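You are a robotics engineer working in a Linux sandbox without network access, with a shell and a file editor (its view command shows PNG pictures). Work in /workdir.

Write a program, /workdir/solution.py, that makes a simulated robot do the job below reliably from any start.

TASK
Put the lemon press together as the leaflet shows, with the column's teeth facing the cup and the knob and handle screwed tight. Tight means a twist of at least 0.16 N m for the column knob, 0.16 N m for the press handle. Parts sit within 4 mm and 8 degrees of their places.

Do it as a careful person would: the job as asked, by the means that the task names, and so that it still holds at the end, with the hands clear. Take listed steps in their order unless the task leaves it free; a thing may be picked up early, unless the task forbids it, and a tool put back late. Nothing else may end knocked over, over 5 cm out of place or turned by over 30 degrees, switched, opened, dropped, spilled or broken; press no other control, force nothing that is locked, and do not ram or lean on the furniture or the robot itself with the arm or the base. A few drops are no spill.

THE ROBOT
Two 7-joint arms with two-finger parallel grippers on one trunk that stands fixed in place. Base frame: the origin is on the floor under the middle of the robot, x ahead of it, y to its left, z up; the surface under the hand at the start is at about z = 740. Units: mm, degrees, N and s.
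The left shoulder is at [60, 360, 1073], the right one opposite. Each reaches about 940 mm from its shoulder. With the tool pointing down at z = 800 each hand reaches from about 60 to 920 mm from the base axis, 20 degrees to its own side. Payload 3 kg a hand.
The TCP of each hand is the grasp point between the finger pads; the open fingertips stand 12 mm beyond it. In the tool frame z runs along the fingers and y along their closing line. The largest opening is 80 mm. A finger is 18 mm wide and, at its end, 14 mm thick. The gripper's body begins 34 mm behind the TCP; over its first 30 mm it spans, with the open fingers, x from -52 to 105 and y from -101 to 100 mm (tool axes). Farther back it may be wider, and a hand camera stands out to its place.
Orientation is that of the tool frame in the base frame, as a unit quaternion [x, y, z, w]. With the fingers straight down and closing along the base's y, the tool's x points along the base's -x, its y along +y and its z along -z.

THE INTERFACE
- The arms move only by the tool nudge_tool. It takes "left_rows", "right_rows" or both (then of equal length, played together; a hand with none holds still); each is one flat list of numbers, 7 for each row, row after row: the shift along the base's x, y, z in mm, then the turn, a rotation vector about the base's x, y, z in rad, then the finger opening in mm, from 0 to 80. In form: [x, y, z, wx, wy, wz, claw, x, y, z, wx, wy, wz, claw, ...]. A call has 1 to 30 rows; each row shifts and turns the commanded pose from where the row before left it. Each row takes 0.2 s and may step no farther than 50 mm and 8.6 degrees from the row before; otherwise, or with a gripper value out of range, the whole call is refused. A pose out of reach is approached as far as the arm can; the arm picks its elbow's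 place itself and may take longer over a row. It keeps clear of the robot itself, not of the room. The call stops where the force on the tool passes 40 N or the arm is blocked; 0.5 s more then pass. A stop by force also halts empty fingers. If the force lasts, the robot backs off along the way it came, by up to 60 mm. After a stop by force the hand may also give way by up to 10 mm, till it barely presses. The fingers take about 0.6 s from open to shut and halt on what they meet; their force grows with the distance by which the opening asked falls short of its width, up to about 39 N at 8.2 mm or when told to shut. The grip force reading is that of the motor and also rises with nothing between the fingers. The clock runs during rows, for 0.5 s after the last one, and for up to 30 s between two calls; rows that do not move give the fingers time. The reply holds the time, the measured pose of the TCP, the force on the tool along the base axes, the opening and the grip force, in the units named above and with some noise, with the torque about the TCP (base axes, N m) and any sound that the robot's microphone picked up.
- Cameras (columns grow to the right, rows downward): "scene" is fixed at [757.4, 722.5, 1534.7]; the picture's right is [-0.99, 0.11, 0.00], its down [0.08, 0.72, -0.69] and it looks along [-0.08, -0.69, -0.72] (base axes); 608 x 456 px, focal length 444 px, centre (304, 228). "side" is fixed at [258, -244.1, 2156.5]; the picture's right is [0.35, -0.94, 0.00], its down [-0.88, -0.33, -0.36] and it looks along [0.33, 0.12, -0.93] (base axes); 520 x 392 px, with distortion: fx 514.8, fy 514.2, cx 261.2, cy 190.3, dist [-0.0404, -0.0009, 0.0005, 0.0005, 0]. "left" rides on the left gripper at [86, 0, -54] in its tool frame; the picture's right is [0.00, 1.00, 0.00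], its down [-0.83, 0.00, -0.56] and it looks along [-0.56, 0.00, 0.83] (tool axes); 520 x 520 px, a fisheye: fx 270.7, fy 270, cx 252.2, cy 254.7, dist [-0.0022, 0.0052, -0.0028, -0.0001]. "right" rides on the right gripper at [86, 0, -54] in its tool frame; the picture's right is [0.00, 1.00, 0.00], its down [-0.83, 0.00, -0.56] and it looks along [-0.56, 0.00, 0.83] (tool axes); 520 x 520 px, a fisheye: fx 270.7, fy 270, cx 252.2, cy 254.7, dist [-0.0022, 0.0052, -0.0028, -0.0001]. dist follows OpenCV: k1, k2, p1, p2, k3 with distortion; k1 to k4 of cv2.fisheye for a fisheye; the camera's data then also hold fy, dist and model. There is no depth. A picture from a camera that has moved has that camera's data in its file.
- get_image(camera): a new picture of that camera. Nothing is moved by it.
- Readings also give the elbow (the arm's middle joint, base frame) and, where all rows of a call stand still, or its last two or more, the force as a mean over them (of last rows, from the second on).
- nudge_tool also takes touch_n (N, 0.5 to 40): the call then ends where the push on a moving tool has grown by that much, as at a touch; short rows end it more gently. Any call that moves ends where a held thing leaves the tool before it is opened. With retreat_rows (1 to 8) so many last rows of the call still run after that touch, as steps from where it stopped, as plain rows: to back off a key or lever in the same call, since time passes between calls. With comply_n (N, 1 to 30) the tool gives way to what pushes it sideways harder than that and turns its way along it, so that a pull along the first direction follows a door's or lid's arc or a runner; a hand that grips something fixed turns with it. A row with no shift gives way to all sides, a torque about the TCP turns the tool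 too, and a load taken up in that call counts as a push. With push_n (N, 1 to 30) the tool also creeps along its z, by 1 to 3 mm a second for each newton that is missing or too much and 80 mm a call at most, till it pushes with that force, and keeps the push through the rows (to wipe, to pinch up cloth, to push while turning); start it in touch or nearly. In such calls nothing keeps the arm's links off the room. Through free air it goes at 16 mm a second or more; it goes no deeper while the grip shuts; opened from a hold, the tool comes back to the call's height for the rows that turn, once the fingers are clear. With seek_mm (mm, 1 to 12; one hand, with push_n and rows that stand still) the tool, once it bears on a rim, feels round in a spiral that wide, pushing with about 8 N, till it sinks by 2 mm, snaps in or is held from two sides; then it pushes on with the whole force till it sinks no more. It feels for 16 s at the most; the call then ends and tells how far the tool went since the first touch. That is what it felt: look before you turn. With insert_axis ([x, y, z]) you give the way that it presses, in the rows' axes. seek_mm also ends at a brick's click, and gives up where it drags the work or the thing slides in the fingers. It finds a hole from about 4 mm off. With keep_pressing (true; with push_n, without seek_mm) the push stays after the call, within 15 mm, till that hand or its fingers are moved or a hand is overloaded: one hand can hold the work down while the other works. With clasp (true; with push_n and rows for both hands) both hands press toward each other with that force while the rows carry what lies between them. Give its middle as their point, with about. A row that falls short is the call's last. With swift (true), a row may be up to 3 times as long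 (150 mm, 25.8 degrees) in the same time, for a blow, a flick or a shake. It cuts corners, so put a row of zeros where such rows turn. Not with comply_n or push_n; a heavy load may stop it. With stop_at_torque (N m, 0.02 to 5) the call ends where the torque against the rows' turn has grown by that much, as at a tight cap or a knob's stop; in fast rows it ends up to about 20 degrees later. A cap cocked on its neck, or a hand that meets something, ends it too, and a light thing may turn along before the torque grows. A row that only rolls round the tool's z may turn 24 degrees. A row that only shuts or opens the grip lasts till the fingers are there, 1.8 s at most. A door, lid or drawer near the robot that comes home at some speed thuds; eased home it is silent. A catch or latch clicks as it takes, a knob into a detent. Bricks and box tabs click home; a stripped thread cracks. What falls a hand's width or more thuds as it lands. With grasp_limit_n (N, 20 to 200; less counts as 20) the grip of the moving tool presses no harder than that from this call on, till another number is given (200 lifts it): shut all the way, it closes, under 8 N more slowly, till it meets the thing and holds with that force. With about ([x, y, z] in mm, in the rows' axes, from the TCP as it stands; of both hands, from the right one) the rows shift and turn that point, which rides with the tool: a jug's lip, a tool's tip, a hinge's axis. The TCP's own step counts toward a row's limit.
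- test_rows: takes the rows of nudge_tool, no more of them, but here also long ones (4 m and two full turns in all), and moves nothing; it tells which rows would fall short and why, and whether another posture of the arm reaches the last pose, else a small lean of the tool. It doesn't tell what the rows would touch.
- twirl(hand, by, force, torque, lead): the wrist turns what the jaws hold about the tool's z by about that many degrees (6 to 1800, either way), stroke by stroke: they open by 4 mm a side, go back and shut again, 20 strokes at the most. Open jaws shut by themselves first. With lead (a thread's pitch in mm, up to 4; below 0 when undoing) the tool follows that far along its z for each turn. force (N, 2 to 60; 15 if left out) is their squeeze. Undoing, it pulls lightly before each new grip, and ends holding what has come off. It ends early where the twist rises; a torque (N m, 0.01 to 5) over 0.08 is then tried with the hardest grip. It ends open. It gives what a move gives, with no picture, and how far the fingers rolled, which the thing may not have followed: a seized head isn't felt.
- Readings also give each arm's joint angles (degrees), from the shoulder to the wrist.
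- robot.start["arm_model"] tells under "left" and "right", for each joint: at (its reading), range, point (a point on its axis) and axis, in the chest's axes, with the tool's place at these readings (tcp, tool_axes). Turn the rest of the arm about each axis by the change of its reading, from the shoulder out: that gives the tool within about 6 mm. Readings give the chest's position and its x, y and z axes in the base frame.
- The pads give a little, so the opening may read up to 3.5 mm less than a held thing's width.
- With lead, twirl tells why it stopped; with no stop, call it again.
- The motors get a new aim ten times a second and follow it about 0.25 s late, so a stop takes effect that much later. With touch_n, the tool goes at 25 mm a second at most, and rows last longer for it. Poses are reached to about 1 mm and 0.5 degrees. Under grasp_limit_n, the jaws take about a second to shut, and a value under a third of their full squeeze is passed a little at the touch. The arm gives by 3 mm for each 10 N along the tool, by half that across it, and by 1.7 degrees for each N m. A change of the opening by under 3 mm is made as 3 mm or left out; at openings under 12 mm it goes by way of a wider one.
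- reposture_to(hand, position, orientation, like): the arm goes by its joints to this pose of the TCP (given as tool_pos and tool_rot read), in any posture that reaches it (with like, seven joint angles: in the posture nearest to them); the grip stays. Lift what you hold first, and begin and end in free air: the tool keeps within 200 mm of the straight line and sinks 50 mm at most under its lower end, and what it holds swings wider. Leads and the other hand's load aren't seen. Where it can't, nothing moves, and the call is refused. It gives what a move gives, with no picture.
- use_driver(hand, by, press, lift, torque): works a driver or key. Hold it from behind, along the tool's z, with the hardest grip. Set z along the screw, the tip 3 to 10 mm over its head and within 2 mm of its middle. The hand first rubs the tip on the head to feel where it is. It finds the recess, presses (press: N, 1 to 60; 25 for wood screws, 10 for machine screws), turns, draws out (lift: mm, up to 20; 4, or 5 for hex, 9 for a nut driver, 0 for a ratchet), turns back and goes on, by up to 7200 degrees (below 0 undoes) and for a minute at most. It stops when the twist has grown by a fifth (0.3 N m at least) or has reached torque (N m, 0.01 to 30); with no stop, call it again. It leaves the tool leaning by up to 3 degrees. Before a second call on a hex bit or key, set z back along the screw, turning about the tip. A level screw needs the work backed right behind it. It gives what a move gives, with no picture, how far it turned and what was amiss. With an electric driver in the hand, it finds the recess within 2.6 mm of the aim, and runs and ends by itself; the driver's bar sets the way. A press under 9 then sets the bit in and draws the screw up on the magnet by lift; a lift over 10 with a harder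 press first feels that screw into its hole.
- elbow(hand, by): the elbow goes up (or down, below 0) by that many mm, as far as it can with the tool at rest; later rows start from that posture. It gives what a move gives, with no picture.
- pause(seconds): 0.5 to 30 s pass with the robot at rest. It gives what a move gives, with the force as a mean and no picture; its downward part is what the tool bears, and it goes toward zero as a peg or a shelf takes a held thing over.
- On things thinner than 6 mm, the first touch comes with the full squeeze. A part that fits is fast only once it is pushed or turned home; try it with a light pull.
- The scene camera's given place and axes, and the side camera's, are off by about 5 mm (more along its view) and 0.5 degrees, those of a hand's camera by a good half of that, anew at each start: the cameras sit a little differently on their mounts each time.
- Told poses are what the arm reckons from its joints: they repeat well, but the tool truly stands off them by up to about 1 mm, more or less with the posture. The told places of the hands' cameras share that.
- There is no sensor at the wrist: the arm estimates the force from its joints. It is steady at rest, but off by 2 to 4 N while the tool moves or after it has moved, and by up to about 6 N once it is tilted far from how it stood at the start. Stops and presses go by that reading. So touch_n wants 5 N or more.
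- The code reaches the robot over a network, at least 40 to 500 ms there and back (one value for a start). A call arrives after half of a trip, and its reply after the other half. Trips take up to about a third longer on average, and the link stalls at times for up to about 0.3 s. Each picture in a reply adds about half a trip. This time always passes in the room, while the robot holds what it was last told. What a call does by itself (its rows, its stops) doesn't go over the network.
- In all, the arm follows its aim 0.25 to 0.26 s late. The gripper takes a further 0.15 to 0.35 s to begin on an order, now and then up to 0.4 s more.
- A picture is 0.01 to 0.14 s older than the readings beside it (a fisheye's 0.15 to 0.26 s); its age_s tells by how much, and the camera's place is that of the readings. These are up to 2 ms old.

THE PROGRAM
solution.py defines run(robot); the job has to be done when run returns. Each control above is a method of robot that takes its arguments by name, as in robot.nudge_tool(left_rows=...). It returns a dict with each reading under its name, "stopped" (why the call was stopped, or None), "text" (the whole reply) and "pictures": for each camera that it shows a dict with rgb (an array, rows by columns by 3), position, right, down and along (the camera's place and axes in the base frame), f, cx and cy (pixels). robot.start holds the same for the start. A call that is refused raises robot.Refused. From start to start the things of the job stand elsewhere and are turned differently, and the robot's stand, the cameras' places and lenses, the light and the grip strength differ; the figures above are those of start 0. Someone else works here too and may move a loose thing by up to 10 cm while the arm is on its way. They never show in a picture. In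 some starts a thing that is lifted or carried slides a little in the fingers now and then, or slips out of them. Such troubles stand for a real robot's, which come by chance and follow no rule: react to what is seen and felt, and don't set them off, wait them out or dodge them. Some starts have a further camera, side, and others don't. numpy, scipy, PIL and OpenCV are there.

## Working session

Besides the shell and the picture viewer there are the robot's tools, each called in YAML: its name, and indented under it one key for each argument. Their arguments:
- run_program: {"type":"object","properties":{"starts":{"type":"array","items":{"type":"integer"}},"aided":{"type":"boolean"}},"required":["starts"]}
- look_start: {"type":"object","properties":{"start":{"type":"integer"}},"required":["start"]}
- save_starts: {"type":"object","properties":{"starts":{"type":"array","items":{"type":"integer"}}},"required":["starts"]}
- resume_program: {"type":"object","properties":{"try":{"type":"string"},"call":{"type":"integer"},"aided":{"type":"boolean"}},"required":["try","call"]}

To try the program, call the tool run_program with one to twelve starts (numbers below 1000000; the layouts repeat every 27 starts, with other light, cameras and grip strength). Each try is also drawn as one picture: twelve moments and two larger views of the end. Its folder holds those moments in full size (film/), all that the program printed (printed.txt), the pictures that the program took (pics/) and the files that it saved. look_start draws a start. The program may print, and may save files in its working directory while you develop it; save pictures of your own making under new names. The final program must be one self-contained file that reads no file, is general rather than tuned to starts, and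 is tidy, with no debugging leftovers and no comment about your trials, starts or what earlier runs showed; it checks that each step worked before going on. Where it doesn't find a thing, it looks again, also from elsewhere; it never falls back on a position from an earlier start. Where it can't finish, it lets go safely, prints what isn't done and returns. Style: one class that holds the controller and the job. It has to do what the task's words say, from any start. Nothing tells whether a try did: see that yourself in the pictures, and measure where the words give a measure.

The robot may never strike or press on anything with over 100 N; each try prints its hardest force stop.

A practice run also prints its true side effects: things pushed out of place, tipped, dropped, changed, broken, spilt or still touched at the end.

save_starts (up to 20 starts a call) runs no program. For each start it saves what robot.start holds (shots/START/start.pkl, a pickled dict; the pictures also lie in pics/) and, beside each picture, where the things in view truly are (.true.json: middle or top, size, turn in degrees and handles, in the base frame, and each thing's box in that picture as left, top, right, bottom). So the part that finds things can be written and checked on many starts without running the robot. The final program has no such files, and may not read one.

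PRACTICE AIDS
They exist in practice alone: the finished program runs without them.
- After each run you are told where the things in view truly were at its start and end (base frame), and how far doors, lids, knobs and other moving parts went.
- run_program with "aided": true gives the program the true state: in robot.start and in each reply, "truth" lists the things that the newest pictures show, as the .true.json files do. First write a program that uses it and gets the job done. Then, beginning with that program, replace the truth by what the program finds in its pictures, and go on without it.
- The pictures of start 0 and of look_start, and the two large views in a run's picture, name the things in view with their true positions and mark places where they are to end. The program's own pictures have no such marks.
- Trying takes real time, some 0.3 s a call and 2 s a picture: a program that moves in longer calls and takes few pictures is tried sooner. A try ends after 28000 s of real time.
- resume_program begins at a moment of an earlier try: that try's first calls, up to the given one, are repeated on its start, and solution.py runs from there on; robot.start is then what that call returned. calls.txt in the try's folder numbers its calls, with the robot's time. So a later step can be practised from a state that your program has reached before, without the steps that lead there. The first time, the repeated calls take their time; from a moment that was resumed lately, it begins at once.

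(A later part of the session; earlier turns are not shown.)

```bash
cd /workdir; cat src/60_job*
```

```text
# ---------------------------------------------------------------- the controller and the job

SEARCH_ORDER = ("leaflet", "foot", "block", "arm", "head", "strainer", "funnel", "cup", "column", "handle", "spring",
                "knob")
STATIONS = dict(left=((560, 290, 80), (640, 470, 20), (790, 280, 50), (660, 90, 80)),        # x, y and finger gap
                right=((560, -250, 80), (640, -360, 20), (770, -260, 50), (660, -60, 80)))
SHIFTS = ((0, 0), (-50, 40), (10, -45))                         # of all stations, round by round
SURE_MATCH, GOOD_MATCH, POOR_MATCH = 0.62, 0.45, 0.35
ON_TABLE = (2, 0.3, 0.01, 2)                                    # the doubt about a thing that has been found
NUDGED = (6, 0.3, 0.01, 4)                                      # the same, if it may have been touched since
PROBES = ((0, 0), (0, 0), (1.5, 0), (-1.5, 0), (0, 1.5), (0, -1.5))
PITCH, TIGHT = 1.25, 0.16
MOST_TRIES = 9


class LemonPressJob:
    """Moves one part at a time, as the state of the table calls for.

    An InterruptedError tells that a move went wrong: everything is then looked at anew. A RuntimeError ends the job.
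    """

    def __init__(self, robot):
        self.robot = robot
        self.readings = dict(robot.start)
        self.gaps = dict.fromkeys(HANDS, 80.0)
        self.mounts = {}                                        # each hand's camera in its tool frame
        self.table = ANYWHERE
        self.poses = {}                                         # the things that are found and not held
        self.fitted = {}                                        # the parts on the foot, in its frame
        self.riders = dict(foot=self.fitted, block=dict(IN_BLOCK))
        self.tightened = set()
        self.site = None                                        # where the foot is to stand
        self.held = None
        self.tries = Counter()                                  # how often a hand has gone for each part
        self.failures = []                                      # the plans that went wrong
        self.doubted = set()                                    # the things that once seemed to have been moved

    # ------------------------------------------------------------ moving

    def call(self, control, **arguments):
        """Uses one of the robot's controls. Returns why it was stopped, or None."""
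        reply = getattr(self.robot, control)(**arguments)
        self.readings.update(reply)
        if self.held and reply["stopped"]:
            self.readings.update(self.robot.pause(seconds=1))
        if self.held and self.readings[self.held.hand + "_finger_gap"] < 2.5:
            name, self.held = self.held.name, None
            raise InterruptedError(f"the {name} slipped out of the fingers")
        return reply["stopped"]

    def tool(self, hand):
        turn = Rotation.from_quat(self.readings[hand + "_tool_rot"]).as_rotvec(degrees=True)
        return frame(self.readings[hand + "_tool_pos"], turn)

    def miss(self, hand, goal):
        """How far the tool is from a goal: the larger of the mm and the degrees."""
        error = inverse(goal) @ self.tool(hand)
        return max(length(error[:3, 3]), length(turn_of(error)))

    def follow(self, hand, way, **options):
        """Goes through these poses, a row for each, and rests for a row. Returns why the arm was stopped, or None."""
        way = [*way, way[-1]]
        for first in range(0, len(way) - 1, 30):
            rows = rows_along(way[first:first + 31], self.gaps[hand])
            stopped = self.call("nudge_tool", **{hand + "_rows": rows}, **options)
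            if stopped:
                return stopped
        return None

    def move(self, hand, goal, step=40.0, turn_step=7.0, **options):
        return self.follow(hand, between(hand, self.tool(hand), goal, step, turn_step), **options)

    def settle(self, hand, goal, tries=3):
        for _ in range(tries):
            if self.miss(hand, goal) < 0.6 or self.move(hand, goal, 10):
                break

    def set_gap(self, hand, gap):
        self.gaps[hand] = min(gap, 80.0)
        self.call("nudge_tool", **{hand + "_rows": [0.0] * 6 + [self.gaps[hand]]})

    def obstacles(self, poses):
        """The height map of these things, with a wall behind the table, at its right and a little way to its left."""
        within = np.logical_or.accumulate((self.table | np.roll(self.table, 22, 1))[::-1])[::-1]
        within = widened(within.astype(np.uint8), 32)
        return np.maximum(height_map(poses), np.where(within, 0, TABLE + 200)).astype(np.float32)

    def things_about(self):
        """The things to keep clear of: those that are found, and a lost part where it may have stayed on the press."""
        due = [name for name in self.loose_parts() if self.base_is_ready(name) and not self.held]
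        return {**{name: shifted(seat_of(name, self.poses), z=PARTS[name].entry) for name in due}, **self.poses}

    def clear_levels(self, hand, poses):
        """The height to which each of these tool poses must rise for the arm, with what it holds, to be clear."""
        groups, floor = list(body_points(hand, poses, self.gaps[hand])), TABLE + 45
        if self.held:
            groups.append(apply(poses @ self.held.pose, CLOUDS[self.held.name][::3]))
            floor = TABLE if self.held.name == "foot" else floor
        limit = np.maximum(widened(self.obstacles(self.things_about()), 20), floor) + 14
        lacking = np.max([(limit[cells_of(points)] - points[..., 2]).max(-1) for points in groups], 0)
        return poses[:, 2, 3] + np.maximum(lacking, 0)

    def within_reach(self, hand, pose):
        """The pose raised clear of everything, and drawn towards the shoulder till the arm is not at a stretch."""
        inward = unit((SHOULDERS[hand] - pose[:3, 3]) * [1, 1, 0])
        poses = np.array([shifted(pose, *distance * inward) for distance in range(0, 150, 8)])
        poses[:, 2, 3] = self.clear_levels(hand, poses)
        return poses[np.argmax(posture(hand, poses).span < 708)]

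    def route(self, hand, goal, step):
        """The way from above the tool to above the goal, over whatever is between. A load is kept low."""
        way = between(hand, self.tool(hand), goal, step)
        if self.held:
            way[1:-1, 2, 3] = way[:, 2, 3].min()
        rows = np.arange(len(way))
        way[:, 2, 3] = (self.clear_levels(hand, way) - 1.3 * step * abs(rows - rows[:, None])).max(1)
        return way

    def reposture(self, hand, goal, angles):
        self.call("reposture_to", hand=hand, position=goal[:3, 3].tolist(), like=[float(angle) for angle in angles],
                  orientation=Rotation.from_matrix(goal[:3, :3]).as_quat().tolist())

    def elbow_is_locked(self, hand):
        """Whether the elbow has snapped through at full stretch, so that rows cannot draw the hand back."""
        return self.readings[hand + "_joint angles"][3] < STRETCHED - 7

    def unlock_elbow(self, hand):
        if self.elbow_is_locked(hand):
            angles = np.array(self.readings[hand + "_joint angles"])
            self.reposture(hand, self.tool(hand), angles + (STRETCHED - angles[3]) * np.array([0, -1, 0, 2, 0, -1, 0]))

    def cross(self, hand, way):
        """Follows a long way, by short stretches near the wall: the elbow drifts out, and has to be put up again."""
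        limit, stopped = GRID[self.table][:, 1].min() + ELBOW_WIDTH, None
        while len(way) > 1 and not stopped:
            if self.readings[hand + "_elbow"][1] < limit + 32:
                self.call("elbow", hand=hand, by=60)
            rows = int(np.clip((self.readings[hand + "_elbow"][1] - limit) / 12, 1, 29))
            stopped, way = self.follow(hand, way[:rows + 1]), way[rows:]
        return stopped

    def travel(self, hand, goal, stay_up=False):
        """Goes up, across and down to the goal. Returns whether it got there."""
        heavy = self.held and self.held.name == "foot"          # its sway alone may stop the arm
        step = 12 if heavy else 20 if self.held else 30
        for _ in range(4):
            self.unlock_elbow(hand)
            way = self.route(hand, goal, step)
            end = way[-1] if stay_up else goal
            stopped = self.miss(hand, way[0]) > 2 and self.move(hand, way[0], step)
            stopped = stopped or self.miss(hand, way[-1]) > 2 and self.cross(hand, way)
            if not stopped and self.miss(hand, way[-1]) < 9 and self.miss(hand, end) > 2:
                stopped = self.move(hand, end, step)
            if not (stopped and heavy or self.elbow_is_locked(hand)):
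                break
        return self.miss(hand, end) < 9

    def go(self, hand, goal, stay_up=False):
        if not self.travel(hand, goal, stay_up):
            raise InterruptedError(f"the {hand} hand was held up on its way")

    def park(self, hand):
        rest = standing(420, 370 * SIDE[hand] + 30, TABLE + 350) @ DOWN
        if self.miss(hand, rest) > 10:
            level = max(TABLE + 290, height_map(without(self.things_about(), "leaflet")).max() + 60)
            self.move(hand, shifted(self.tool(hand), z=max(0, level - self.tool(hand)[2, 3])))
            self.reposture(hand, rest, self.robot.start[hand + "_joint angles"])

    def reaches(self, hand, poses):
        """Whether the robot reckons that the tool gets through these poses, in this order."""
        poses = [self.tool(hand), *poses]
        way = [poses[0]] + [pose for a, b in zip(poses, poses[1:]) for pose in between(hand, a, b, 200, 45)[1:]]
        return "fall short" not in self.robot.test_rows(**{hand + "_rows": rows_along(way[:31], 80)})["text"]

    # ------------------------------------------------------------ seeing

    def look(self, hand):
        self.call("get_image", camera=hand)
        picture, tool = self.readings["pictures"][hand], self.tool(hand)
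        return Record(rgb=picture["rgb"].astype(np.float32), hand=hand, tool=tool, dist=list(picture["dist"]),
                      gap=self.readings[hand + "_finger_gap"], eye=tool @ self.mounts.get(hand, CAMERA_MOUNT),
                      focal=np.array([picture["f"], picture["fy"]]), centre=np.array([picture["cx"], picture["cy"]]))

    def look_about(self, hand, pose):
        """Views from either side of a pose, as low as is safe."""
        sides = [self.within_reach(hand, pose @ frame((0, side, 0))) for side in (-50, 50)]
        return [self.look(hand) for side in sides if self.travel(hand, side, stay_up=True)]

    def look_round_press(self, hand):
        """Slanting views of the press from three sides."""
        middle = (self.poses["foot"] @ frame((0, -45, 115)))[:3, 3]
        facing = math.degrees(math.atan2(*(middle - SHOULDERS[hand])[1::-1]))
        poses = np.array([standing(*middle, facing + yaw) @ frame((-105, 0, 80)) @ DOWN for yaw in (-70, 0, 70)])
        self.gaps[hand] = 80.0
        return [self.look(hand) for pose in poses if self.travel(hand, self.within_reach(hand, pose))]

    def calibrate(self, hand, views):
        """Finds how the camera sits on its mount, from where it sees its own fingers."""
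        sights = [(Record(**{**vars(view), "eye": CAMERA_MOUNT}), both_fingers(FINGER_LINES, view.gap), [])
                  for view in views]
        result = fit(sights, CAMERA_MOUNT, (1.9, 1.9, 4.5, 0.2, 0.2, 0.2), 20)
        if result.match >= GOOD_MATCH:
            self.mounts[hand] = inverse(result.motion) @ CAMERA_MOUNT
            for view in views:
                view.eye = view.tool @ self.mounts[hand]

    def blockers(self, view, name):
        """The triangles that may hide a thing in a view: the hand, what it holds, and the other things."""
        faces = [apply(view.tool, joined(PALM, both_fingers(FINGER, view.gap)).faces)]
        if self.held and self.held.name != name:
            faces.append(apply(view.tool @ self.held.pose, SHAPES[self.held.name].faces))
        return faces + [apply(pose, SHAPES[other].faces) for other, pose in self.poses.items() if other != name]

    def with_riders(self, name):
        riders = self.riders.get(name, {})
        return joined(SHAPES[name], *(placed(SHAPES[rider], pose) for rider, pose in riders.items()))

    def free_things(self):
        return [name for name in SEARCH_ORDER if all(name not in riders for riders in self.riders.values())]

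    def put(self, name, pose):
        self.poses[name] = pose
        for base, riders in self.riders.items():
            if name == base:
                self.poses.update({rider: pose @ relative for rider, relative in riders.items()})
            elif name in riders:
                riders[name] = inverse(self.poses[base]) @ pose

    def forget(self, name):
        """Drops what is known of the place of a thing, and of what it carries. The press stays as it is."""
        self.riders["block"].pop(name, None)
        if name not in self.fitted:
            self.poses = without(self.poses, name, *self.riders.get(name, ()))

    def measure(self, name, pose, views, spread, reach, shape=None):
        """Fits a thing's shape to views. The spread is the doubt sideways, upward, in tilt and in yaw."""
        sideways, upward, tilt, yaw = spread
        axes = pose
        if tilt_of(pose) > 15:
            axes, upward, tilt = frame(apply(pose, CLOUDS[name]).mean(0)), max(upward, 1), max(tilt, 2)
        elif name in PARTS and PARTS[name].is_round:
            yaw = 0.01
        sights = [(view, placed(shape or SHAPES[name], pose), self.blockers(view, name)) for view in views]
        result = fit(sights, axes, (sideways, sideways, upward, tilt, tilt, yaw), reach)
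        result.pose = result.motion @ pose
        return result

    def locate(self, name, views, spread, reach=12):
        """Corrects the pose of a thing, if the views show it about where it was thought to be. Returns the match."""
        result = self.measure(name, self.poses[name], views, spread, reach)
        if name == "funnel" and name not in self.fitted:
            result = self.measure(name, self.by_its_tab(result.pose, views), views, (0.7, 0.3, 0.3, 2.5), 8)
        if result.match >= GOOD_MATCH:
            self.put(name, result.pose)
            if name == "column" and name not in self.fitted:
                self.orient(name, views, teeth, [standing(0, 0, 0, yaw) for yaw in SQUARE])
            if name == "cup" and tilt_of(result.pose) > 45:
                self.orient(name, views, mouth, [np.eye(4), frame((0, 0, 52), (180, 0, 0))])
            if name == "knob":
                self.orient(name, views, bore, [np.eye(4), frame((0, 0, 20), (180, 0, 0))])
            if name == "spring" and dot(result.pose[:3, 2], (-1, 0, 2)) < 0:        # either end will do as its top
                self.put(name, result.pose @ frame((0, 0, 35.2), (180, 0, 0)))
        return result.match

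    def orient(self, name, views, mark, turns):
        """Of the turns that leave a part's outline as it is, takes one that shows its mark, or else one that may."""
< truncated lines 269-524 >
... sorted(self.movable_things(name), key=lambda other: length((self.poses[other] - self.poses[name])[:2, 3]))
        best, least = (), self.grasp_cost(name, self.poses)
        for group in (group for count in (1, 2, 3) for group in itertools.combinations(near[:5], count)):
            bother = sum(DETOUR[other] for other in group) / 3
            cost = bother + self.grasp_cost(name, without(self.poses, *group)) if bother < least else np.inf
            best, least = (group, cost) if cost < least else (best, least)
        return sorted(best, key=lambda other: self.grasp_cost(other, self.poses) + DETOUR[other] / 3)

    def clearing_plan(self, name):
        """The move that frees the way to a part, if it needs one."""
        return next(filter(None, (self.feasible(self.aside_plans(other, name)) for other in self.hindrances(name))), None)

    def crossed_by(self, sites):
        """For each site of the foot, which of the loose parts are in its way."""
        loose = [name for name in self.loose_parts() if name not in self.riders["block"]]
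        rooms = [room_about(apply(sites, FOOTPRINT), height_map({name: self.poses[name]}) > 0) for name in loose]
        return [list(itertools.compress(loose, room < 14)) for room in np.transpose(rooms)]

    def site_cost(self, site, in_the_way):
        """What it would cost to bring the foot to a site and to build the press there."""
        poses = without(self.poses, *in_the_way)
        cost = 0 if np.allclose(site, poses["foot"]) else cheapest(self.plans("foot", site[None], poses), np.inf) / 2
        for name in STEPS[1:]:
            if name in poses:
                cost += cheapest(self.seating_plans(name, self.at_turn_of(name, poses, site)), DETOUR[name])
        return cost

    def choose_site(self):
        """Where both hands can best work on the foot."""
        sites = np.concatenate([[self.poses["foot"]], lattice(range(590, 800, 22), range(-154, 199, 22), range(0, 360, 20))])
        outlines, crossed = apply(sites, FOOTPRINT), [[]] + self.crossed_by(sites[1:])
        price = 1 + length(outlines - outlines[0]).mean(1) / 60 + [6 * len(names) for names in crossed]
        fixed = without(self.poses, *(name for name in STEPS if name not in self.riders["block"]))
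        price[room_about(outlines, height_map(fixed) + ~self.table > 0) < 12] = np.inf
        price[0] = 0
        price += self.edge_cost(apply(sites, np.array([(0, 0, 0), (41, 0, 0)])))
        ranks = price.copy()
        for name in STEPS[1:]:
            spec = PARTS[name]
            goals = (sites @ spec.seat)[:, None, None] @ spins(name, 90)[:, None]
            costs = [np.full(len(sites), DETOUR[name])]
            for hand in HANDS:
                holds, cost = self.grips(name, hand, self.poses, name in SCREWED)
                costs.append((cost[:8] + reach_cost(hand, goals @ holds[:8], spec.entry + 20)).min((1, 2), initial=np.inf))
            ranks += np.min(costs, 0)
        over_stud = (sites @ PARTS["handle"].seat)[:, None] @ grasps((0, 0, 100), SQUARE, 0)
        ranks += np.minimum(*(reach_cost(hand, over_stud, 40).min(1) for hand in HANDS))
        ranks[0] = 0 if np.isfinite(ranks[0]) else np.inf
        options = []
        for _ in range(16):
            index = ranks.argmin()
            options.append((price[index] + self.site_cost(sites[index], crossed[index]), index))
            ranks[length(outlines - outlines[index]).mean(1) < 28 * (index > 0) + 1e-6] = np.inf
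        return sites[min(options)[1]]

    def preparations(self):
        """The moves that come before the next step: fetching what would be out of reach, and placing the foot."""
        if self.fitted or length(apply(self.site, FOOTPRINT) - apply(self.poses["foot"], FOOTPRINT)).mean() < 14:
            self.site = self.poses["foot"]
        in_the_way = [] if self.site is self.poses["foot"] else self.crossed_by(self.site[None])[0]
        for name in self.loose_parts():
            alone = self.at_turn_of(name, without(self.poses, *self.movable_things(name)), self.site)
            if name in in_the_way or name != self.loose_parts()[0] and self.grasp_cost(name, alone) > HARD:
                yield self.clearing_plan(name) or self.feasible(self.aside_plans(name))
        if self.site is not self.poses["foot"] and not in_the_way:
            yield self.feasible(self.plans("foot", self.site[None], self.poses)) or self.clearing_plan("foot")
        self.site = self.poses["foot"]

    def next_plan(self):
        """The move that is due, going by where everything now is."""
        if self.held:
            return self.feasible(self.aside_plans(self.held.name))
        if self.site is None:
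            self.site = self.choose_site()
        name = self.loose_parts()[0]
        for other in sorted(self.loose_parts(), key=lambda other: -lowest(self.poses[other], CLOUDS[other])):
            under = self.movable_things(other) + [*self.fitted, "foot"] * (other != name)
            plan = lies_on(other, under, self.poses) and self.feasible(self.aside_plans(other))
            if plan:
                return plan
        over_it = [other for other in STEPS[STEPS.index(name):] if other in self.fitted and other != "spring"]
        if over_it:
            return self.feasible(self.aside_plans(over_it[-1]))
        plan = next(filter(None, self.preparations()), None)
        plan = plan or self.clearing_plan(name) or self.feasible(self.seating_plans(name, self.poses))
        if not plan and name == "column":                       # it stands safest in the foot, till it is turned there
            turned_seats = seat_of(name, self.poses) @ np.array([standing(0, 0, 0, yaw) for yaw in SQUARE])
            plan = self.feasible(self.plans(name, turned_seats, self.poses, base="foot"))
        return plan or self.feasible(self.aside_plans(name))

    # ------------------------------------------------------------ handling

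    def grasp(self, plan):
        """Shuts the fingers on a part, after a look at its neighbours and a close look at it."""
        name, hand, spec = plan.name, plan.hand, PARTS[plan.name]
        self.gaps[hand] = spec.opening
        self.go(hand, shifted(plan.pick, z=55), stay_up=True)
        self.watch(self.look(hand))
        self.go(hand, shifted(plan.pick, z=55))
        if self.locate(name, [self.look(hand)], (4, 0.3, 0.3, 3), 20) < GOOD_MATCH:
            self.forget(name)
            raise InterruptedError(f"the {name} is not where it was")
        pick = self.poses[name] @ plan.hold
        if length((pick - plan.pick)[:3, 3]) > 25 or length(turn_of(inverse(pick) @ plan.pick)) > 25:
            raise InterruptedError(f"the {name} stands otherwise than was thought")
        self.settle(hand, shifted(pick, z=30))
        self.move(hand, pick, 5, touch_n=8)
        if self.tool(hand)[2, 3] < pick[2, 3] + 3:
            self.settle(hand, pick, 2)
            self.set_gap(hand, 0)
        if abs(self.readings[hand + "_finger_gap"] - spec.width) > 4:
            self.set_gap(hand, spec.opening)
            self.move(hand, shifted(pick, z=55), 9)
            self.forget(name)
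            raise InterruptedError(f"the fingers missed the {name}")

    def lift(self, plan):
        """Takes the grasped part up a little, off its thread if need be, and looks how it sits in the fingers."""
        name, hand = plan.name, plan.hand
        on_thread = name in SCREWED and self.base_is_ready(name) and length(self.seat_error(name)[:3, 3]) < 20
        in_hand = inverse(self.tool(hand)) @ self.poses.pop(name)
        self.held = Record(name=name, hand=hand, pose=shifted(in_hand, y=-(in_hand @ plan.hold)[1, 3]), match=0.65)
        for riders in self.riders.values():
            riders.pop(name, None)
        if on_thread:
            self.unscrew(name, hand)
        self.move(hand, shifted(self.tool(hand), z=45 if name == "column" else 22), 6)
        self.locate_held([self.look(hand)])

    def lower(self, plan):
        """Brings the held part down on its base, or on the table, feeling about if it does not go all the way.

        Returns the pose in which it should come to rest.
        """
        name, hand, base, spec = plan.name, plan.hand, plan.base, PARTS[plan.name]
        rise, depth = (spec.entry - spec.let_go + 7, 3) if base else (10 if name == "foot" else 25, 14)
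        entered = rise - 16 if base else 0
        on_base = inverse(self.poses[base]) @ plan.goal if base else None

        def goal():
            return self.poses[base] @ on_base if base else plan.goal

        def tool_at(*offset):                                   # the foot sags in the fingers, and the table rights it
            return shifted(goal(), *offset) @ (plan.hold if name == "foot" else inverse(self.held.pose))

        def height():
            return (self.tool(hand) @ self.held.pose - goal())[2, 3]

        views = self.look_about(hand, tool_at(0, 0, rise)) if base else []
        for offset in PROBES:
            self.go(hand, tool_at(0, 0, rise + 8))
            views.append(self.look(hand))
            self.locate_held(views)
            if base and self.locate(base, views, (1.5, 0.8, 0.7, 1.2)) < POOR_MATCH:
                raise InterruptedError(f"the {base} is not where it was")
            self.settle(hand, tool_at(*offset, rise), 4 if base else 1)
            for harder in (0, 3, 6):                            # a part that is well in but binds is not drawn back
                self.move(hand, tool_at(*offset, -depth), 4, touch_n=spec.touch + harder)
                if not base or height() > spec.slack:
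                    self.locate_held([self.look(hand)])
                if not spec.slack < height() < entered:
                    break
            if height() < max(spec.slack, entered):
                return shifted(goal(), z=-spec.let_go) if base else self.tool(hand) @ self.held.pose
            self.move(hand, tool_at(*offset, rise), 6)
            views = []
        raise InterruptedError(f"the {name} does not go down")

    def release(self, hand, gap):
        """Opens the fingers by stages: a sudden release may jolt the press."""
        grip = self.readings[hand + "_finger_gap"]
        for stage in (grip - 2, grip + 1, gap):
            self.set_gap(hand, max(stage, 0))

    def let_go(self):
        """Opens the fingers a little and draws the hand up."""
        (name, hand), self.held = (self.held.name, self.held.hand), None
        self.release(hand, max(self.readings[hand + "_finger_gap"], PARTS[name].width) + 9)
        self.move(hand, shifted(self.tool(hand), z=45), 9)

    def roll(self, hand, axis, angle, sink):
        """Rolls the tool clockwise about a thread's axis, and down it. Returns the torque against that turn."""
        self.move(hand, axis @ standing(0, 0, -sink, -angle) @ inverse(axis) @ self.tool(hand))
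        return dot(self.readings[hand + "_torque"], axis[:3, 2])

    def screw_down(self, plan):
        """Runs the knob or the handle down its thread, stroke by stroke, till the twist passes TIGHT for a while.

        The torque reading is rough, so it counts from that of the first two turns, which are free.
        """
        name, hand, spec = plan.name, plan.hand, PARTS[plan.name]
        axis = self.tool(hand) @ self.held.pose
        axis = axis @ standing(0, 0, 0, 120 - posture(hand, axis @ plan.hold).roll)
        torques, excess = [], 0.0
        for _ in range(18):
            self.roll(hand, axis, 0, 1)
            for _ in range(round((posture(hand, self.tool(hand)).roll + 120) / 30)):
                torques.append(self.roll(hand, axis, 30, PITCH / 12))
                excess = max(0, excess + torques[-1] - np.mean(torques[:24]) - TIGHT) * (len(torques) > 24)
                if excess > 0.5:
                    self.tightened.add(name)
                    break
            self.roll(hand, axis, -2, 1.5)                      # a column that hangs in the grip would drop and jolt
            if name in self.tightened:
                return
            self.release(hand, spec.width + 12)
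            self.settle(hand, shifted(axis, z=-min(len(torques) * PITCH / 12, spec.let_go)) @ plan.hold)
            self.set_gap(hand, 0)

    def unscrew(self, name, hand):
        self.tightened.discard(name)
        for _ in range(5):
            if "come off" in (self.call("twirl", hand=hand, by=-900, force=60, lead=-PITCH) or ""):
                return
        self.let_go()
        raise RuntimeError(f"the {name} has to come off again, but does not")

    def carry_out(self, plan):
        """Moves a part as planned, and looks where it then is."""
        name, hand = plan.name, plan.hand
        if not self.held:
            self.grasp(plan)
            self.lift(plan)
        pose = self.lower(plan)
        if plan.base and name in SCREWED:
            self.screw_down(plan)
        self.let_go()
        self.put(name, pose)
        views = self.look_about(hand, self.tool(hand)) + (self.look_round_press(hand) if plan.base else [])
        self.park(hand)
        if self.locate(name, views, (1.5, 1.5, 2, 2), 16) < GOOD_MATCH:
            self.forget(name)
            raise InterruptedError(f"the {name} is not where it was put")
        if plan.base:
            self.take_stock(views)

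    # ------------------------------------------------------------ the job

    def assemble(self):
        unsure, dead_ends = True, 0
        while self.loose_parts():
            if unsure and not self.held:
                self.survey(dead_ends)
                unsure = False
                continue
            plan = self.next_plan()
            dead_ends = 0 if plan else dead_ends + 1
            if dead_ends == len(SHIFTS) or plan and self.tries[plan.name] >= MOST_TRIES:
                raise RuntimeError(f"there is no way to fit the {self.loose_parts()[0]}")
            if not plan:                                        # the part may have been seen wrongly
                self.forget(self.loose_parts()[0])
                unsure = True
                continue
            self.tries[plan.name] += 1
            try:
                self.carry_out(plan)
            except InterruptedError as trouble:
                print(f"Looking again: {trouble}.")
                self.failures.append(plan)
                unsure = True
                if not self.held:
                    self.park(plan.hand)

    def run(self):
        try:
            self.assemble()
            print("The press is put together.")
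        except (RuntimeError, self.robot.Refused) as trouble:
            print(f"Stopped: {trouble}. Not fitted: {', '.join(self.loose_parts())}.")
        with contextlib.suppress(InterruptedError):
            if self.held:
                self.move(self.held.hand, shifted(self.tool(self.held.hand), z=-350), 4, touch_n=PARTS[self.held.name].touch)
                self.let_go()
        for hand in HANDS:
            self.park(hand)


def run(robot):
    LemonPressJob(robot).run()
```

```bash
cd /workdir; sed -n 262,528p src/60_job.py
```

```text
                self.orient(name, views, bore, [np.eye(4), frame((0, 0, 20), (180, 0, 0))])
            if name == "spring" and dot(result.pose[:3, 2], (-1, 0, 2)) < 0:        # either end will do as its top
                self.put(name, result.pose @ frame((0, 0, 35.2), (180, 0, 0)))
        return result.match

    def orient(self, name, views, mark, turns):
        """Of the turns that leave a part's outline as it is, takes one that shows its mark, or else one that may."""
        poses = self.poses[name] @ np.array(turns)
        seen = np.fmax.reduce([[mark(view, pose, self.blockers(view, name)) for pose in poses] for view in views])
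        self.put(name, poses[np.argmax(np.nan_to_num(seen, nan=1))])

    def by_its_tab(self, pose, views):
        """The funnel's pose, spun to where the views show its tab, if they do: the rest of it fits at any spin."""
        most = 175 if tilt_of(pose) > 15 else 28
        spun = [pose @ standing(0, 0, 0, yaw) for yaw in range(-most, most + 1, 7)]
        worths = [worth(self.measure("funnel", turn, views, (0.5, 0.5, 0.3, 1.2), 8, TAB)) for turn in spun]
        return spun[np.argmax(worths)] if max(worths) > GOOD_MATCH + 0.03 else pose

    def locate_held(self, views):
        """Corrects the pose of the held part in the hand, in which it may have slid down or swung."""
        held = self.held
        sights = [(Record(**{**vars(view), "eye": self.mounts[held.hand]}),
                   [apply(inverse(view.tool), faces) for faces in self.blockers(view, held.name)]) for view in views]

        def attempt(pose, sights, spread, reach, bonus):
            shape = placed(SHAPES[held.name], pose)
            result = fit([(view, shape, blockers) for view, blockers in sights], np.eye(4), spread, reach)
            return Record(pose=result.motion @ pose, match=result.match, merit=result.match + bonus)

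        results = [attempt(held.pose, sights, (0.8, 0.5, 0.8, 0.6, 1.5, 0.8), 8, 0.05),
                   attempt(held.pose, sights, (3, 1, 4, 1, 6, 1.5), 30, 0)]
        if max(result.match for result in results) < held.match - 0.1:
            for slide, swing in itertools.product((0, 8, 16, 24), (-18, 0, 18)):
                pose = frame(-slide * views[-1].tool[2, :3], (0, swing, 0)) @ held.pose
                results.append(attempt(pose, sights[-1:], (3, 1, 3, 1, 6, 1.5), 24, -0.05))
        best = max(results, key=lambda result: result.merit)
        if best.match >= POOR_MATCH:
            held.pose, held.match = best.pose, best.match

    def watch(self, view):
        """Checks that a view shows the things nearby where they were."""
        for name in self.free_things():
            if name not in self.doubted and length(self.poses[name][:2, 3] - view.tool[:2, 3]) < 260:
                result = self.measure(name, self.poses[name], [view], ON_TABLE, 6)
                if result.seen > 0.5 and result.match < POOR_MATCH:
                    self.doubted.add(name)
                    raise InterruptedError(f"the {name} is not where it was")

    def find_in_block(self, name, views):
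        """The best fit of a part that stands or leans in the drying block, which looks the same from both sides."""
        leans = [np.eye(4)] + [frame(turn=turn) for turn in itertools.product((-8, 0, 8), (-8, 0, 8), [0]) if any(turn)]
        places = [self.poses["block"] @ standing(0, 0, 0, yaw) @ IN_BLOCK[name] @ lean for yaw in ALONG for lean in leans]
        results = [self.measure(name, place, nearest(views, place), (2, 1, 2.5, 3), 14) for place in places]
        return max(results, key=lambda result: result.match - tilt_of(result.pose) / 200)

    def find_on_press(self, name, views):
        """The best fit of a part at its seat, or as a jolt may have left it."""
        seat = seat_of(name, self.poses)
        seated = self.measure(name, seat, views, (1.5, 2.5, 2, 2), 16)
        jolted = [self.measure(name, seat @ jolt, views, (3, 1.5, 4, 5), 10) for jolt in JOLTED.get(name, ())]
        if name == "strainer":                                  # it rests seated, well aslant or far out on the rim
            seated.pose = seat
            jolted = [result for result in sorted(jolted, key=lambda result: -result.match)
                      if tilt_of(inverse(seat) @ result.pose) > 12 or length((result.pose - seat)[:2, 3]) > 14][:1]
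            for result, doubt in zip([seated, *jolted], (1.4, 0.5)):    # its rim may pass for the funnel's
                dome = self.measure(name, result.pose, views, (doubt, doubt, 0.5, 0), 8, DOME)
                result.match = (result.match + dome.match) / 2
        return max([seated, *jolted], key=lambda result: result.match + 0.035 * (result is seated))

    def find_by_colour(self, name, rest, free, volume, views, propped=False):
        """The best fit of a thing that rests in this way, at the likeliest of the free places."""
        shape, yaws = self.with_riders(name), np.arange(0, 360, 8.0)
        if name == "leaflet":
            free, yaws = free | True, np.arange(-135, -44, 3.0)
        elif name in PARTS and PARTS[name].is_round and abs(rest[2, 2]) > 0.99:
            yaws = yaws[:1]
        rough, fine = ((8, 3, 7, 7), (2, 1.5, 3, 2)) if propped else ((8, 0.1, 0.01, 7), ON_TABLE)
        results = []
        for place in likely_places(volume, placed(PLAIN.get(name, shape), rest), yaws, free, 6):
            near = nearest(views, place)
            pose = self.measure(name, place @ rest, near, rough, 20, shape).pose
            results.append(self.measure(name, pose, near, fine, 6, shape))
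            results[-1].match = worth(results[-1]) if name in PARTS else results[-1].match
        return max(results, key=lambda result: result.match)

    def search(self, name, volumes, views):
        """Looks for a thing on the table and in the block; if it may have fallen, also on the press and on others."""
        fallen = name in STEPS[1:] and bool(self.failures)
        free = (self.table | np.roll(self.table, -8 * fallen, 0)) & ~covered(self.poses, 4)
        results = [self.find_by_colour(name, rest, free, volume, views)
                   for rest in (rests(name) if fallen else [np.eye(4)]) for volume in volumes]
        if name in IN_BLOCK and "block" in self.poses:
            results.append(self.find_in_block(name, views))
        if fallen and self.base_is_ready(name):
            results.append(self.find_on_press(name, nearest(views, self.poses["foot"])))
        if fallen and max(result.match for result in results) < SURE_MATCH:
            unlike = [other for other in SHAPES if (other in PLASTIC) != (name in PLASTIC)]
            free = covered(without(self.poses, "leaflet"), 70) & ~covered(without(self.poses, "block", *unlike), 4)
            results += [self.find_by_colour(name, rest, free, volumes[1], views, True) for rest in propped_rests(name)]
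        best = max(results, key=lambda result: result.match + 0.03 * (tilt_of(result.pose) < 15))
        if best.match >= GOOD_MATCH:
            self.put(name, best.pose)
            self.locate(name, nearest(views, best.pose), ON_TABLE, 4)

    def survey(self, first_round=0):
        """Looks over the table with both hands, from new places each round, till everything is found."""
        for shift in SHIFTS[first_round:]:
            views = []
            for hand, other in (HANDS, HANDS[::-1]):
                self.park(other)
                for x, y, gap in STATIONS[hand]:
                    self.gaps[hand] = gap
                    self.travel(hand, shifted(standing(x, y, TABLE + 300), *shift) @ DOWN, stay_up=True)
                    views.append(self.look(hand))
                if hand not in self.mounts:
                    self.calibrate(hand, [view for view in views if view.hand == hand])
            self.table = table_top(views)
            volumes = tone_volume(views), tone_volume(views, self.table)
            if self.fitted and "foot" in self.poses:
                views += self.look_round_press(hand)
            self.park(hand)
            for name in self.free_things():
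                if name in self.poses and self.locate(name, nearest(views, self.poses[name]), NUDGED, 18) < GOOD_MATCH:
                    self.forget(name)
            for name in self.free_things():
                if name not in self.poses:
                    self.search(name, volumes, views)
            missing = [name for name in SHAPES if name not in self.poses]
            missing += [f"fingers of the {hand} hand" for hand in HANDS if hand not in self.mounts]
            if not missing:
                self.take_stock(nearest(views, self.poses["foot"]))
                return
        raise RuntimeError("the cameras did not find the " + " and the ".join(missing))

    # ------------------------------------------------------------ the state of the press

    def loose_parts(self):
        return [name for name in STEPS[1:] if name not in self.fitted]

    def base_is_ready(self, name):
        return "foot" in self.poses and PARTS[name].base in ("foot", *self.fitted)

    def seat_error(self, name):
        return inverse(seat_of(name, self.poses)) @ self.poses[name]

    def in_place(self, name):
        error = self.seat_error(name)
        return length(error[:3, 3]) < 4 and (tilt_of(error) if PARTS[name].is_round else length(turn_of(error))) < 7

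    def take_stock(self, views):
        """Counts the parts that are in place as fitted, after a new look at those that a jolt may have shifted."""
        for name in JOLTED:
            result = name in self.fitted and self.find_on_press(name, views)
            if result and result.match >= GOOD_MATCH:
                del self.fitted[name]
                self.put(name, result.pose)
        for name in self.loose_parts():
            if self.base_is_ready(name) and self.in_place(name) and (name not in SCREWED or name in self.tightened):
                self.fitted[name] = inverse(self.poses["foot"]) @ self.poses[name]

    # ------------------------------------------------------------ planning

    def at_turn_of(self, name, poses, site):
        """The things as they will stand when a part's turn has come."""
        earlier = [other for other in STEPS[:STEPS.index(name)] if other not in self.fitted]
        return {**poses, **{other: site @ PARTS[other].seat for other in earlier}}

    def grips(self, name, hand, poses, upright=False):
        """The best holds in which a hand can take a part from among these things, and what each costs."""
        spec = PARTS[name]
        allowed = (lean_of(spec.holds) < 1) | (not upright)
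        picks, cost = poses[name] @ spec.holds[allowed], spec.prices[allowed]
        if spec.is_round and not upright:                       # at a stretch, the fingers' very ends will do
            short = picks.copy()
            short[:, :2, 3] -= 12 * picks[:, :2, 2]
            picks, cost = np.concatenate([picks, short]), np.r_[cost, cost + 3]
        lifts = np.maximum(TABLE + 2 - lowest(picks, FINGERTIPS), 0)
        picks[:, 2, 3] += lifts
        cost = cost + lifts / 3 + reach_cost(hand, picks, 60)
        usable = np.isfinite(cost) & (lifts < 9) & (abs(picks[:, 2, 1]) < 0.25) & (lean_of(picks) < 52)
        groups = body_points(hand, picks[usable], spec.opening)
        cost = cost[usable] + crowding(groups, self.obstacles(without(poses, name)))
        cost[np.isinf(crowding(groups[1:], height_map({name: poses[name]})))] = np.inf
        best = np.argsort(cost)[:min(40, np.sum(cost < TOO_HARD))]
        return inverse(poses[name]) @ picks[usable][best], cost[best]

    def grasp_cost(self, name, poses):
        return min(self.grips(name, hand, poses)[1].min(initial=np.inf) for hand in HANDS)

    def plans(self, name, goals, poses, prices=0.0, base=None, held=None):
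        """Ways to bring a part to one of the goals with one grasp, or with the one that it is held in; cheapest first."""
        spec, heights = PARTS[name], self.obstacles(without(poses, name))
        rise = spec.entry - spec.let_go + 20 if base else 40
        plans, on_thread = [], base and name in SCREWED
        for hand in [held.hand] if held else HANDS:
            holds, cost = (inverse(held.pose)[None], 0) if held else self.grips(name, hand, poses, on_thread)
            for failure in self.failures:                       # a hold like one that failed costs more
                if (failure.name, failure.hand) == (name, hand):
                    cost = cost + 3 * ramp(np.sum(holds[:, :3, :3] * failure.hold[:3, :3], (1, 2)), 2.4, 3)
            puts = goals[:, None] @ holds
            rolls = posture(hand, puts).roll
            rolling = abs(rolls - posture(hand, poses[name] @ holds).roll) / 300
            rolling += 12 * ramp(rolls, 60, -30) * bool(on_thread)      # the first stroke wants room
            cost = cost + np.reshape(prices, (-1, 1)) + rolling + reach_cost(hand, puts, rise)
            best = np.unravel_index(np.argsort(cost, None)[:min(400, np.isfinite(cost).sum())], cost.shape)
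            cost = cost[best] + crowding(body_points(hand, puts[best], spec.width + 8), heights)
            plans += [Record(name=name, hand=hand, pick=poses[name] @ holds[j], hold=holds[j], goal=goals[i], base=base,
                             rise=rise, cost=total) for i, j, total in zip(*best, cost) if np.isfinite(total)]
        return sorted(plans, key=lambda plan: plan.cost)

    def seating_plans(self, name, poses):
        spec = PARTS[name]
        goals = seat_of(name, poses) @ frame((0, 0, spec.let_go)) @ spins(name, 15)
        return self.plans(name, goals, poses, base=spec.base)

    def edge_cost(self, points):
        """A cost for working near the table's edge, where what falls may be lost."""
        return 3 * ramp(room_about(points, ~self.table), 170, 60)

    def aside_plans(self, name, for_part=None):
        """Ways to set a part on a free spot from which it can be seated, and where it is out of another's way."""
        others = without(self.poses, name)
        pose = self.tool(self.held.hand) @ self.held.pose if self.held else self.poses[name]
        taken = height_map(others) + height_map(without({"foot": self.site}, name)) + ~self.table > 0
        spots = lattice(range(580, 800, 25), range(-350, 476, 25), [0] if PARTS[name].is_round else range(0, 360, 45))
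        room = room_about(apply(spots, CLOUDS[name][::20]), taken)
        reach = np.min([length(spots[:, :2, 3] - SHOULDERS[hand][:2]) for hand in HANDS], 0)
        ranks = np.where(room > 15, 4 * ramp(room, 70, 15) + 4 * ramp(reach, 680, 800), np.inf)
        ranks += length(spots[:, :2, 3] - pose[:2, 3]) / 200 + self.edge_cost(spots[:, None, :3, 3])
        ways = (spins(name, 30)[:, None] @ stances(name, pose)).reshape(-1, 4, 4)
        goals, prices = np.zeros((0, 4, 4)), []
        while len(goals) < 24 * len(ways) and np.isfinite(ranks.min()):
            index = ranks.argmin()
            there, options = {**others, name: spots[index]}, spots[index] @ ways
            price = ranks[index]
            if for_part and self.grasp_cost(for_part, without(there, *self.movable_things(name, for_part))) > HARD:
                price += 30
            if name != "foot":
                price += cheapest(self.seating_plans(name, self.at_turn_of(name, there, self.site)), 30)
            lying, aslant = options[:, 2, 2] < 0.75, options[:, 2, 2] < 0.99
            prices.extend(price + 4 * aslant + lying * (20 + 10 * options[:, 0, 2]))
            goals = np.concatenate([goals, options])
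            ranks[length(spots[:, :2, 3] - spots[index, :2, 3]) + 40 * length(spots[:, 0, :2] - spots[index, 0, :2]) < 55] = np.inf
        prices = np.where(room_about(apply(goals, CLOUDS[name][::20]), taken) > 12, prices, np.inf)
        return self.plans(name, goals, {**others, name: pose}, prices, held=self.held)

    def feasible(self, plans):
        """The first of the plans that the robot's own reckoning agrees with."""
        for plan in plans[:3] + plans[3:120:6]:
            put = plan.goal @ plan.hold
            level = max(plan.pick[2, 3] + 50, put[2, 3] + plan.rise)
            over = [shifted(pose, z=level - pose[2, 3]) for pose in (plan.pick, put)]
            if self.reaches(plan.hand, [over[0], plan.pick, *over, put]):
                return plan
        return None

    def movable_things(self, *apart_from):
        names = self.loose_parts() + ["foot"] * (not self.fitted)
        return [name for name in names if name not in apart_from]

    def hindrances(self, name):
        """What had best be moved before a part is grasped."""
        near = sorted(self.movable_things(name), key=lambda other: length((self.poses[other] - self.poses[name])[:2, 3]))
        best, least = (), self.grasp_cost(name, self.poses)
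        for group in (group for count in (1, 2, 3) for group in itertools.combinations(near[:5], count)):
            bother = sum(DETOUR[other] for other in group) / 3
            cost = bother + self.grasp_cost(name, without(self.poses, *group)) if bother < least else np.inf
```

```bash
cd /workdir; cat src/50_plan.py src/25_consts.py
```

```text
# ---------------------------------------------------------------- reach and room

SHOULDERS = dict(left=np.array([60, 360, 1073]), right=np.array([60, -360, 1073]))
SIDE = dict(left=1, right=-1)
UPPER_ARM, FOREARM, ELBOW_WIDTH = 327, 393, 85
STRETCHED = 27                                                  # the elbow's reading at full reach
MARGINS = ((20, 12, 0.7), (12, 6, 2.0), (4, -2, np.inf))      # sideways, upward, and the cost of coming nearer
HAND_POINTS = cloud(HAND, 14)[0]
HAND_CORNERS = np.array([(106, 0, -40), (106, 0, -82), (-53, 0, -34), (0, 102, -34), (0, -102, -34)])
FINGERTIPS = np.array([(x, y, 12) for x in (-9, 9) for y in (-30, 30)])
BOWL = cloud(turned(PAPER, [(0, -60), (34, -50), (53, -28), (60, 0), (0, 0)], sides=12), 22)[0]


def posture(hand, tools):
    """The arm with its elbow up: the wrist's centre, its span from the shoulder, its bend, and its roll off centre."""
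    axis = tools[..., :3, 2]
    flange = tools[..., :3, 3] - 207 * axis
    back = SHOULDERS[hand] - flange
    back = unit(back - axis * dot(back, axis)[..., None])
    wrist = flange + 88 * back
    span, line = length(SHOULDERS[hand] - wrist), unit(SHOULDERS[hand] - wrist)
    cosine = np.minimum((span ** 2 + FOREARM ** 2 - UPPER_ARM ** 2) / (2 * span * FOREARM), 1)[..., None]
    forearm = cosine * line + np.sqrt(1 - cosine ** 2) * unit([0, 0, 1] - line * line[..., 2:])
    bend = np.degrees(np.arctan2(dot(forearm, back), -dot(forearm, axis)))
    roll = np.degrees(np.arctan2(dot(back, tools[..., :3, 1]), dot(back, tools[..., :3, 0])))
    return Record(wrist=wrist, span=span, forearm=forearm, inward=SIDE[hand] * np.cross(back, axis), bend=bend,
                  roll=wrapped(roll + 45 * SIDE[hand]))


def strain(hand, tools):
    """A cost that grows as the arm nears the end of its reach, of its wrist's bend or of its roll."""
    arm = posture(hand, tools)
    shares = np.array([ramp(arm.span, 665, 716), ramp(arm.bend, 20, -12), ramp(abs(arm.roll), 100, 152)])
    return np.where(shares.max(0) < 1, np.tensordot([3, 2, 2], shares ** 2, 1), np.inf)


def lowest(poses, points):
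    return (poses[..., 2, :3] @ points.T).min(-1) + poses[..., 2, 3]


def reach_cost(hand, tools, rise):
    """The cost of coming down to these poses from a little higher up."""
    cost = (strain(hand, tools) + strain(hand, shifted(tools, z=rise))) * 0.7 + lean_of(tools) / 40
    return np.where(lowest(tools, HAND_CORNERS) > TABLE + 2, cost, np.inf)


def forearm_points(hand, tools):
    """The underside of the wrist and the forearm, with the elbow up. They bulge towards the robot's middle."""
    arm = posture(hand, tools)
    return np.concatenate([(arm.wrist + along * arm.forearm + aside * arm.inward)[..., None, :] + BOWL
                           for along, aside in ((0, 0), (0, 72), (80, 70), (160, 45), (240, 0))], -2)


def body_points(hand, tools, gap):
    """Points on the fingers, on the hand and on the forearm."""
    return apply(tools, cloud(both_fingers(FINGER, gap), 6)[0]), apply(tools, HAND_POINTS), forearm_points(hand, tools)


def height_map(poses):
    heights = np.zeros(GRID.shape[:2], np.float32)
    for name, pose in poses.items():
        points = apply(pose, CLOUDS[name])
        np.maximum.at(heights, cells_of(points), points[:, 2].astype(np.float32))
    return heights


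def widened(heights, margin):
    return cv2.dilate(heights, cv2.getStructuringElement(cv2.MORPH_ELLIPSE, (2 * round(margin / CELL) + 1,) * 2))


def covered(poses, margin):
    """The cells that these things cover, or come within a margin of."""
    return widened(height_map(poses), margin) > 0


def lies_on(name, others, poses):
    own, under = (height_map({thing: poses[thing] for thing in things}) for things in ([name], others))
    return np.sum((own > under) & (under > 0)) > 3


def crowding(groups, heights):
    """A cost for each pose that grows as its groups of points come near the things of a height map."""
    cost = 0.0
    limits = [np.maximum(widened(heights, sideways) + upward, TABLE + 1) for sideways, upward, _ in MARGINS]
    for points in groups:
        cells = cells_of(points)
        for limit, (*_, price) in zip(limits, MARGINS):
            cost = cost + np.where(np.any(points[..., 2] < limit[cells], -1), price, 0)
    return cost


def room_about(points, taken):
    """For each group of points, how far it keeps from the cells that are taken."""
    return cv2.distanceTransform((~taken).astype(np.uint8), cv2.DIST_L2, 5)[cells_of(points)].min(-1) * CELL


def lattice(xs, ys, yaws):
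    return np.array([standing(x, y, TABLE, yaw) for x in xs for y in ys for yaw in yaws])


def between(hand, start, goal, step, turn_step=7.0):
    """Evenly spaced poses from start to goal, turning the way round that the wrist allows."""
    roll = posture(hand, goal).roll - posture(hand, start).roll
    yaw = roll + wrapped(yaw_of(goal @ inverse(start)) - roll)
    rest = turn_of(inverse(frame(turn=(0, 0, yaw)) @ start) @ goal)
    shift = (goal - start)[:3, 3]
    count = max(1, math.ceil(length(shift) / step), math.ceil((abs(yaw) + length(rest)) / turn_step))
    shares = np.linspace(0, 1, count + 1)
    way = np.array([frame(turn=(0, 0, share * yaw)) @ start @ frame(turn=share * rest) for share in shares])
    way[:, :3, 3] = start[:3, 3] + shares[:, None] * shift
    return way


def rows_along(way, gap):
    steps = [[*(b - a)[:3, 3], *np.radians(turn_of(b @ inverse(a))), gap] for a, b in zip(way, way[1:])]
    return [float(number) for step in steps for number in step]


# ---------------------------------------------------------------- the parts, in the leaflet's order

def grasps(point, yaws, most, least=0):
    """Tool poses in a part's frame: at this point, with these yaws, leaning so far about the fingers' closing line."""
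    return np.array([standing(*point, yaw) @ DOWN @ frame(turn=(0, lean, 0))
                     for yaw in yaws for lean in range(-most, most + 1, 12) if abs(lean) >= least])


def on_axis(yaws, *spans):
    """The same at several heights, each with its span of leans. Those of 72 degrees and more suit a lying part."""
    return np.concatenate([grasps((0, 0, height), yaws, most, least) for height, least, most in spans])


def part(width, holds, base=None, seat=(0, 0, 0), entry=0, slack=3, is_round=False, let_go=0, touch=7, spares=()):
    """How a part is handled.

    It is gripped across its width, in a spare hold only at need, and lowered onto its base. The seat is its place in
    the foot's frame. Entry and let_go are heights over the seat: where it meets its base, and where the hand is done
    lowering it, within slack.
    """
    return Record(width=width, opening=min(80, width + 22), holds=np.array([*holds, *spares]), base=base, entry=entry,
                  prices=np.repeat([0, 5], [len(holds), len(spares)]), seat=frame(seat), slack=slack, touch=touch,
                  is_round=is_round, let_go=let_go)


ANY_YAW, SQUARE, ALONG, ACROSS = range(0, 360, 15), range(0, 360, 90), (0, 180), (90, 270)
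ON_THE_RING = np.concatenate([standing(0, -70, 0, angle) @ grasps((41, 0, 14), ACROSS, 24) for angle in range(-210, 31, 15)])
ON_THE_RIM = np.concatenate([standing(0, 0, 0, yaw) @ grasps((37, 0, 42), ACROSS, 48) for yaw in range(45, 316, 9)])
ON_THE_KNOB = np.concatenate([on_axis(ANY_YAW, (16, 0, 60), (9, 72, 120)),
                              grasps((0, 0, 8), ANY_YAW, 0) @ frame(turn=(0, 152, 0)) @ frame((0, 0, -7))])
PARTS = dict(
    foot=part(39.6, grasps((0, 0, 55), ALONG, 36), touch=24, spares=grasps((0, 0, 55), ACROSS, 36)),
    cup=part(54.5, on_axis(ANY_YAW, (40, 0, 72), (26, 72, 120), (12, 120, 180)), "foot", (0, -70, 12), 4, 2, True),
    column=part(17.8, on_axis(SQUARE, (176, 0, 72), (110, 72, 120), (55, 84, 108)), "foot", (0, 0, 12), 60),
    arm=part(10, ON_THE_RING, "column", (0, 0, 95), 119, 5),
    funnel=part(10.5, grasps((54, 0, 46), ALONG, 48), "arm", (0, -70, 72), 35, 5, spares=ON_THE_RIM),
    strainer=part(36, grasps((0, 0, 24), ANY_YAW, 48), "funnel", (0, -70, 110), 12, 5, True),
    spring=part(35, on_axis(ANY_YAW, (33, 0, 72), (18, 84, 120)), "column", (0, 0, 122), 92, 8, True, 19),
    head=part(17.8, grasps((0, -36, 37), ACROSS, 48), "column", (0, 0, 157), 57, 6),
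    knob=part(29.5, ON_THE_KNOB, "column", (0, 0, 202), 12, 2, True, 8),
    handle=part(25.2, on_axis(ANY_YAW, (100, 0, 72), (80, 72, 120)), "head", (41, 0, 192), 12, 2.5, True, 5.5))
STEPS = list(PARTS)
SCREWED = ("knob", "handle")
PLASTIC = ("foot", "arm", "head")
SELF_RIGHTING = ("cup", "spring", "knob")                       # squat enough to stand up when let go aslant
DETOUR = {**dict.fromkeys(PARTS, 12.0), "column": 25.0}         # the cost of setting a part down on the way
HARD, TOO_HARD = 7.0, 13.0                                      # costs of a grasp
FOOTPRINT = cloud(box(ORANGE, -60, 60, -130, 40, 0, 1), 14)[0]
JOLTED = dict(                                                  # how a part may lie off its seat after a jolt
    funnel=[standing(0, 0, 0, yaw) for yaw in (-40, -27, -14, 14, 27, 40)],
    strainer=[standing(0, 0, 0, yaw) @ pose for yaw in range(0, 360, 24) for pose in (
        frame((-4, 0, 6), (0, 14, 0)), frame((12, 0, 11)), frame((20, 0, 11)), frame((28, 0, 11)),
        *(frame((0, 0, 24.5), (0, tilt, 0)) @ frame((0, 0, -18)) for tilt in (15, 26, 37)))])


def spins(name, pitch):
    """The turns about its own axis that leave a part as it is."""
    return np.array([standing(0, 0, 0, yaw) for yaw in range(0, 360 if PARTS[name].is_round else 1, pitch)])


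def grounded(name, pose):
    """A part that is turned like this pose, on z = 0 and with its middle over the origin."""
    points = apply(pose, CLOUDS[name])
    return shifted(pose, *-points[:, :2].mean(0), -points[:, 2].min())


def rests(name):
    """The ways in which a part may rest: upright, or on any side of its hull that is under its middle."""
    middle = CLOUDS[name].mean(0)
    planes = ConvexHull(SHAPES[name].faces.reshape(-1, 3)).equations
    downs, heights = planes[:, :3], -planes @ [*middle, 1]
    overhang = ((middle + downs * heights[:, None]) @ downs.T + planes[:, 3]).max(1)
    found = [np.array([0, 0, -1.0])]
    for down in downs[[index for index in np.argsort(heights) if overhang[index] < 0.3]]:
        down = np.array([length(down[:2]), 0, down[2]]) if PARTS[name].is_round else down
        if max(dot(down, other) for other in found) < 0.9:
            found.append(down)
    turns = [Rotation.align_vectors([[0, 0, -1]], [down])[0] for down in found[1:]]
    return [np.eye(4)] + [grounded(name, frame(turn=turn.as_rotvec(degrees=True))) for turn in turns]


def propped_rests(name):
    """The ways in which it may rest on something low: wholly, or with one side."""
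    tilts = [frame(turn=(0, tilt, 0)) for tilt in (-20, 20)]
    tilts += [] if PARTS[name].is_round else [frame(turn=(tilt, 0, 0)) for tilt in (-20, 20)]
    return [pose for rest in rests(name) for pose in (shifted(rest, z=6), *(grounded(name, tilt @ rest) for tilt in tilts))]


def stances(name, pose):
    """The ways in which a part may be set down: upright and, if it has fallen over, also part of the way up."""
    tilt = tilt_of(pose)
    if tilt < 45:
        return np.eye(4)[None]
    lying = standing(0, 0, 0, -math.degrees(math.atan2(pose[1, 2], pose[0, 2]))) @ pose
    tilts = (105, 90, 28) if name in SELF_RIGHTING else (90,) if name in IN_BLOCK else (tilt,)
    return np.array([np.eye(4)] + [grounded(name, frame(turn=(0, left - tilt, 0)) @ lying) for left in tilts])


def seat_of(name, poses):
    """Where a part belongs, going by the pose of its base."""
    spec = PARTS[name]
    return poses[spec.base] @ inverse(PARTS[spec.base].seat) @ spec.seat


def without(poses, *names):
    return {name: pose for name, pose in poses.items() if name not in names}


def cheapest(plans, at_most):
    return min([at_most] + [plan.cost for plan in plans[:1]])
IMAGE_CIRCLE = 290
CREASE = math.cos(math.radians(50))
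CLEAR_EDGE = 0.18
ORANGENESS = 0.25
TOOTH_PITCH = 6.0
```

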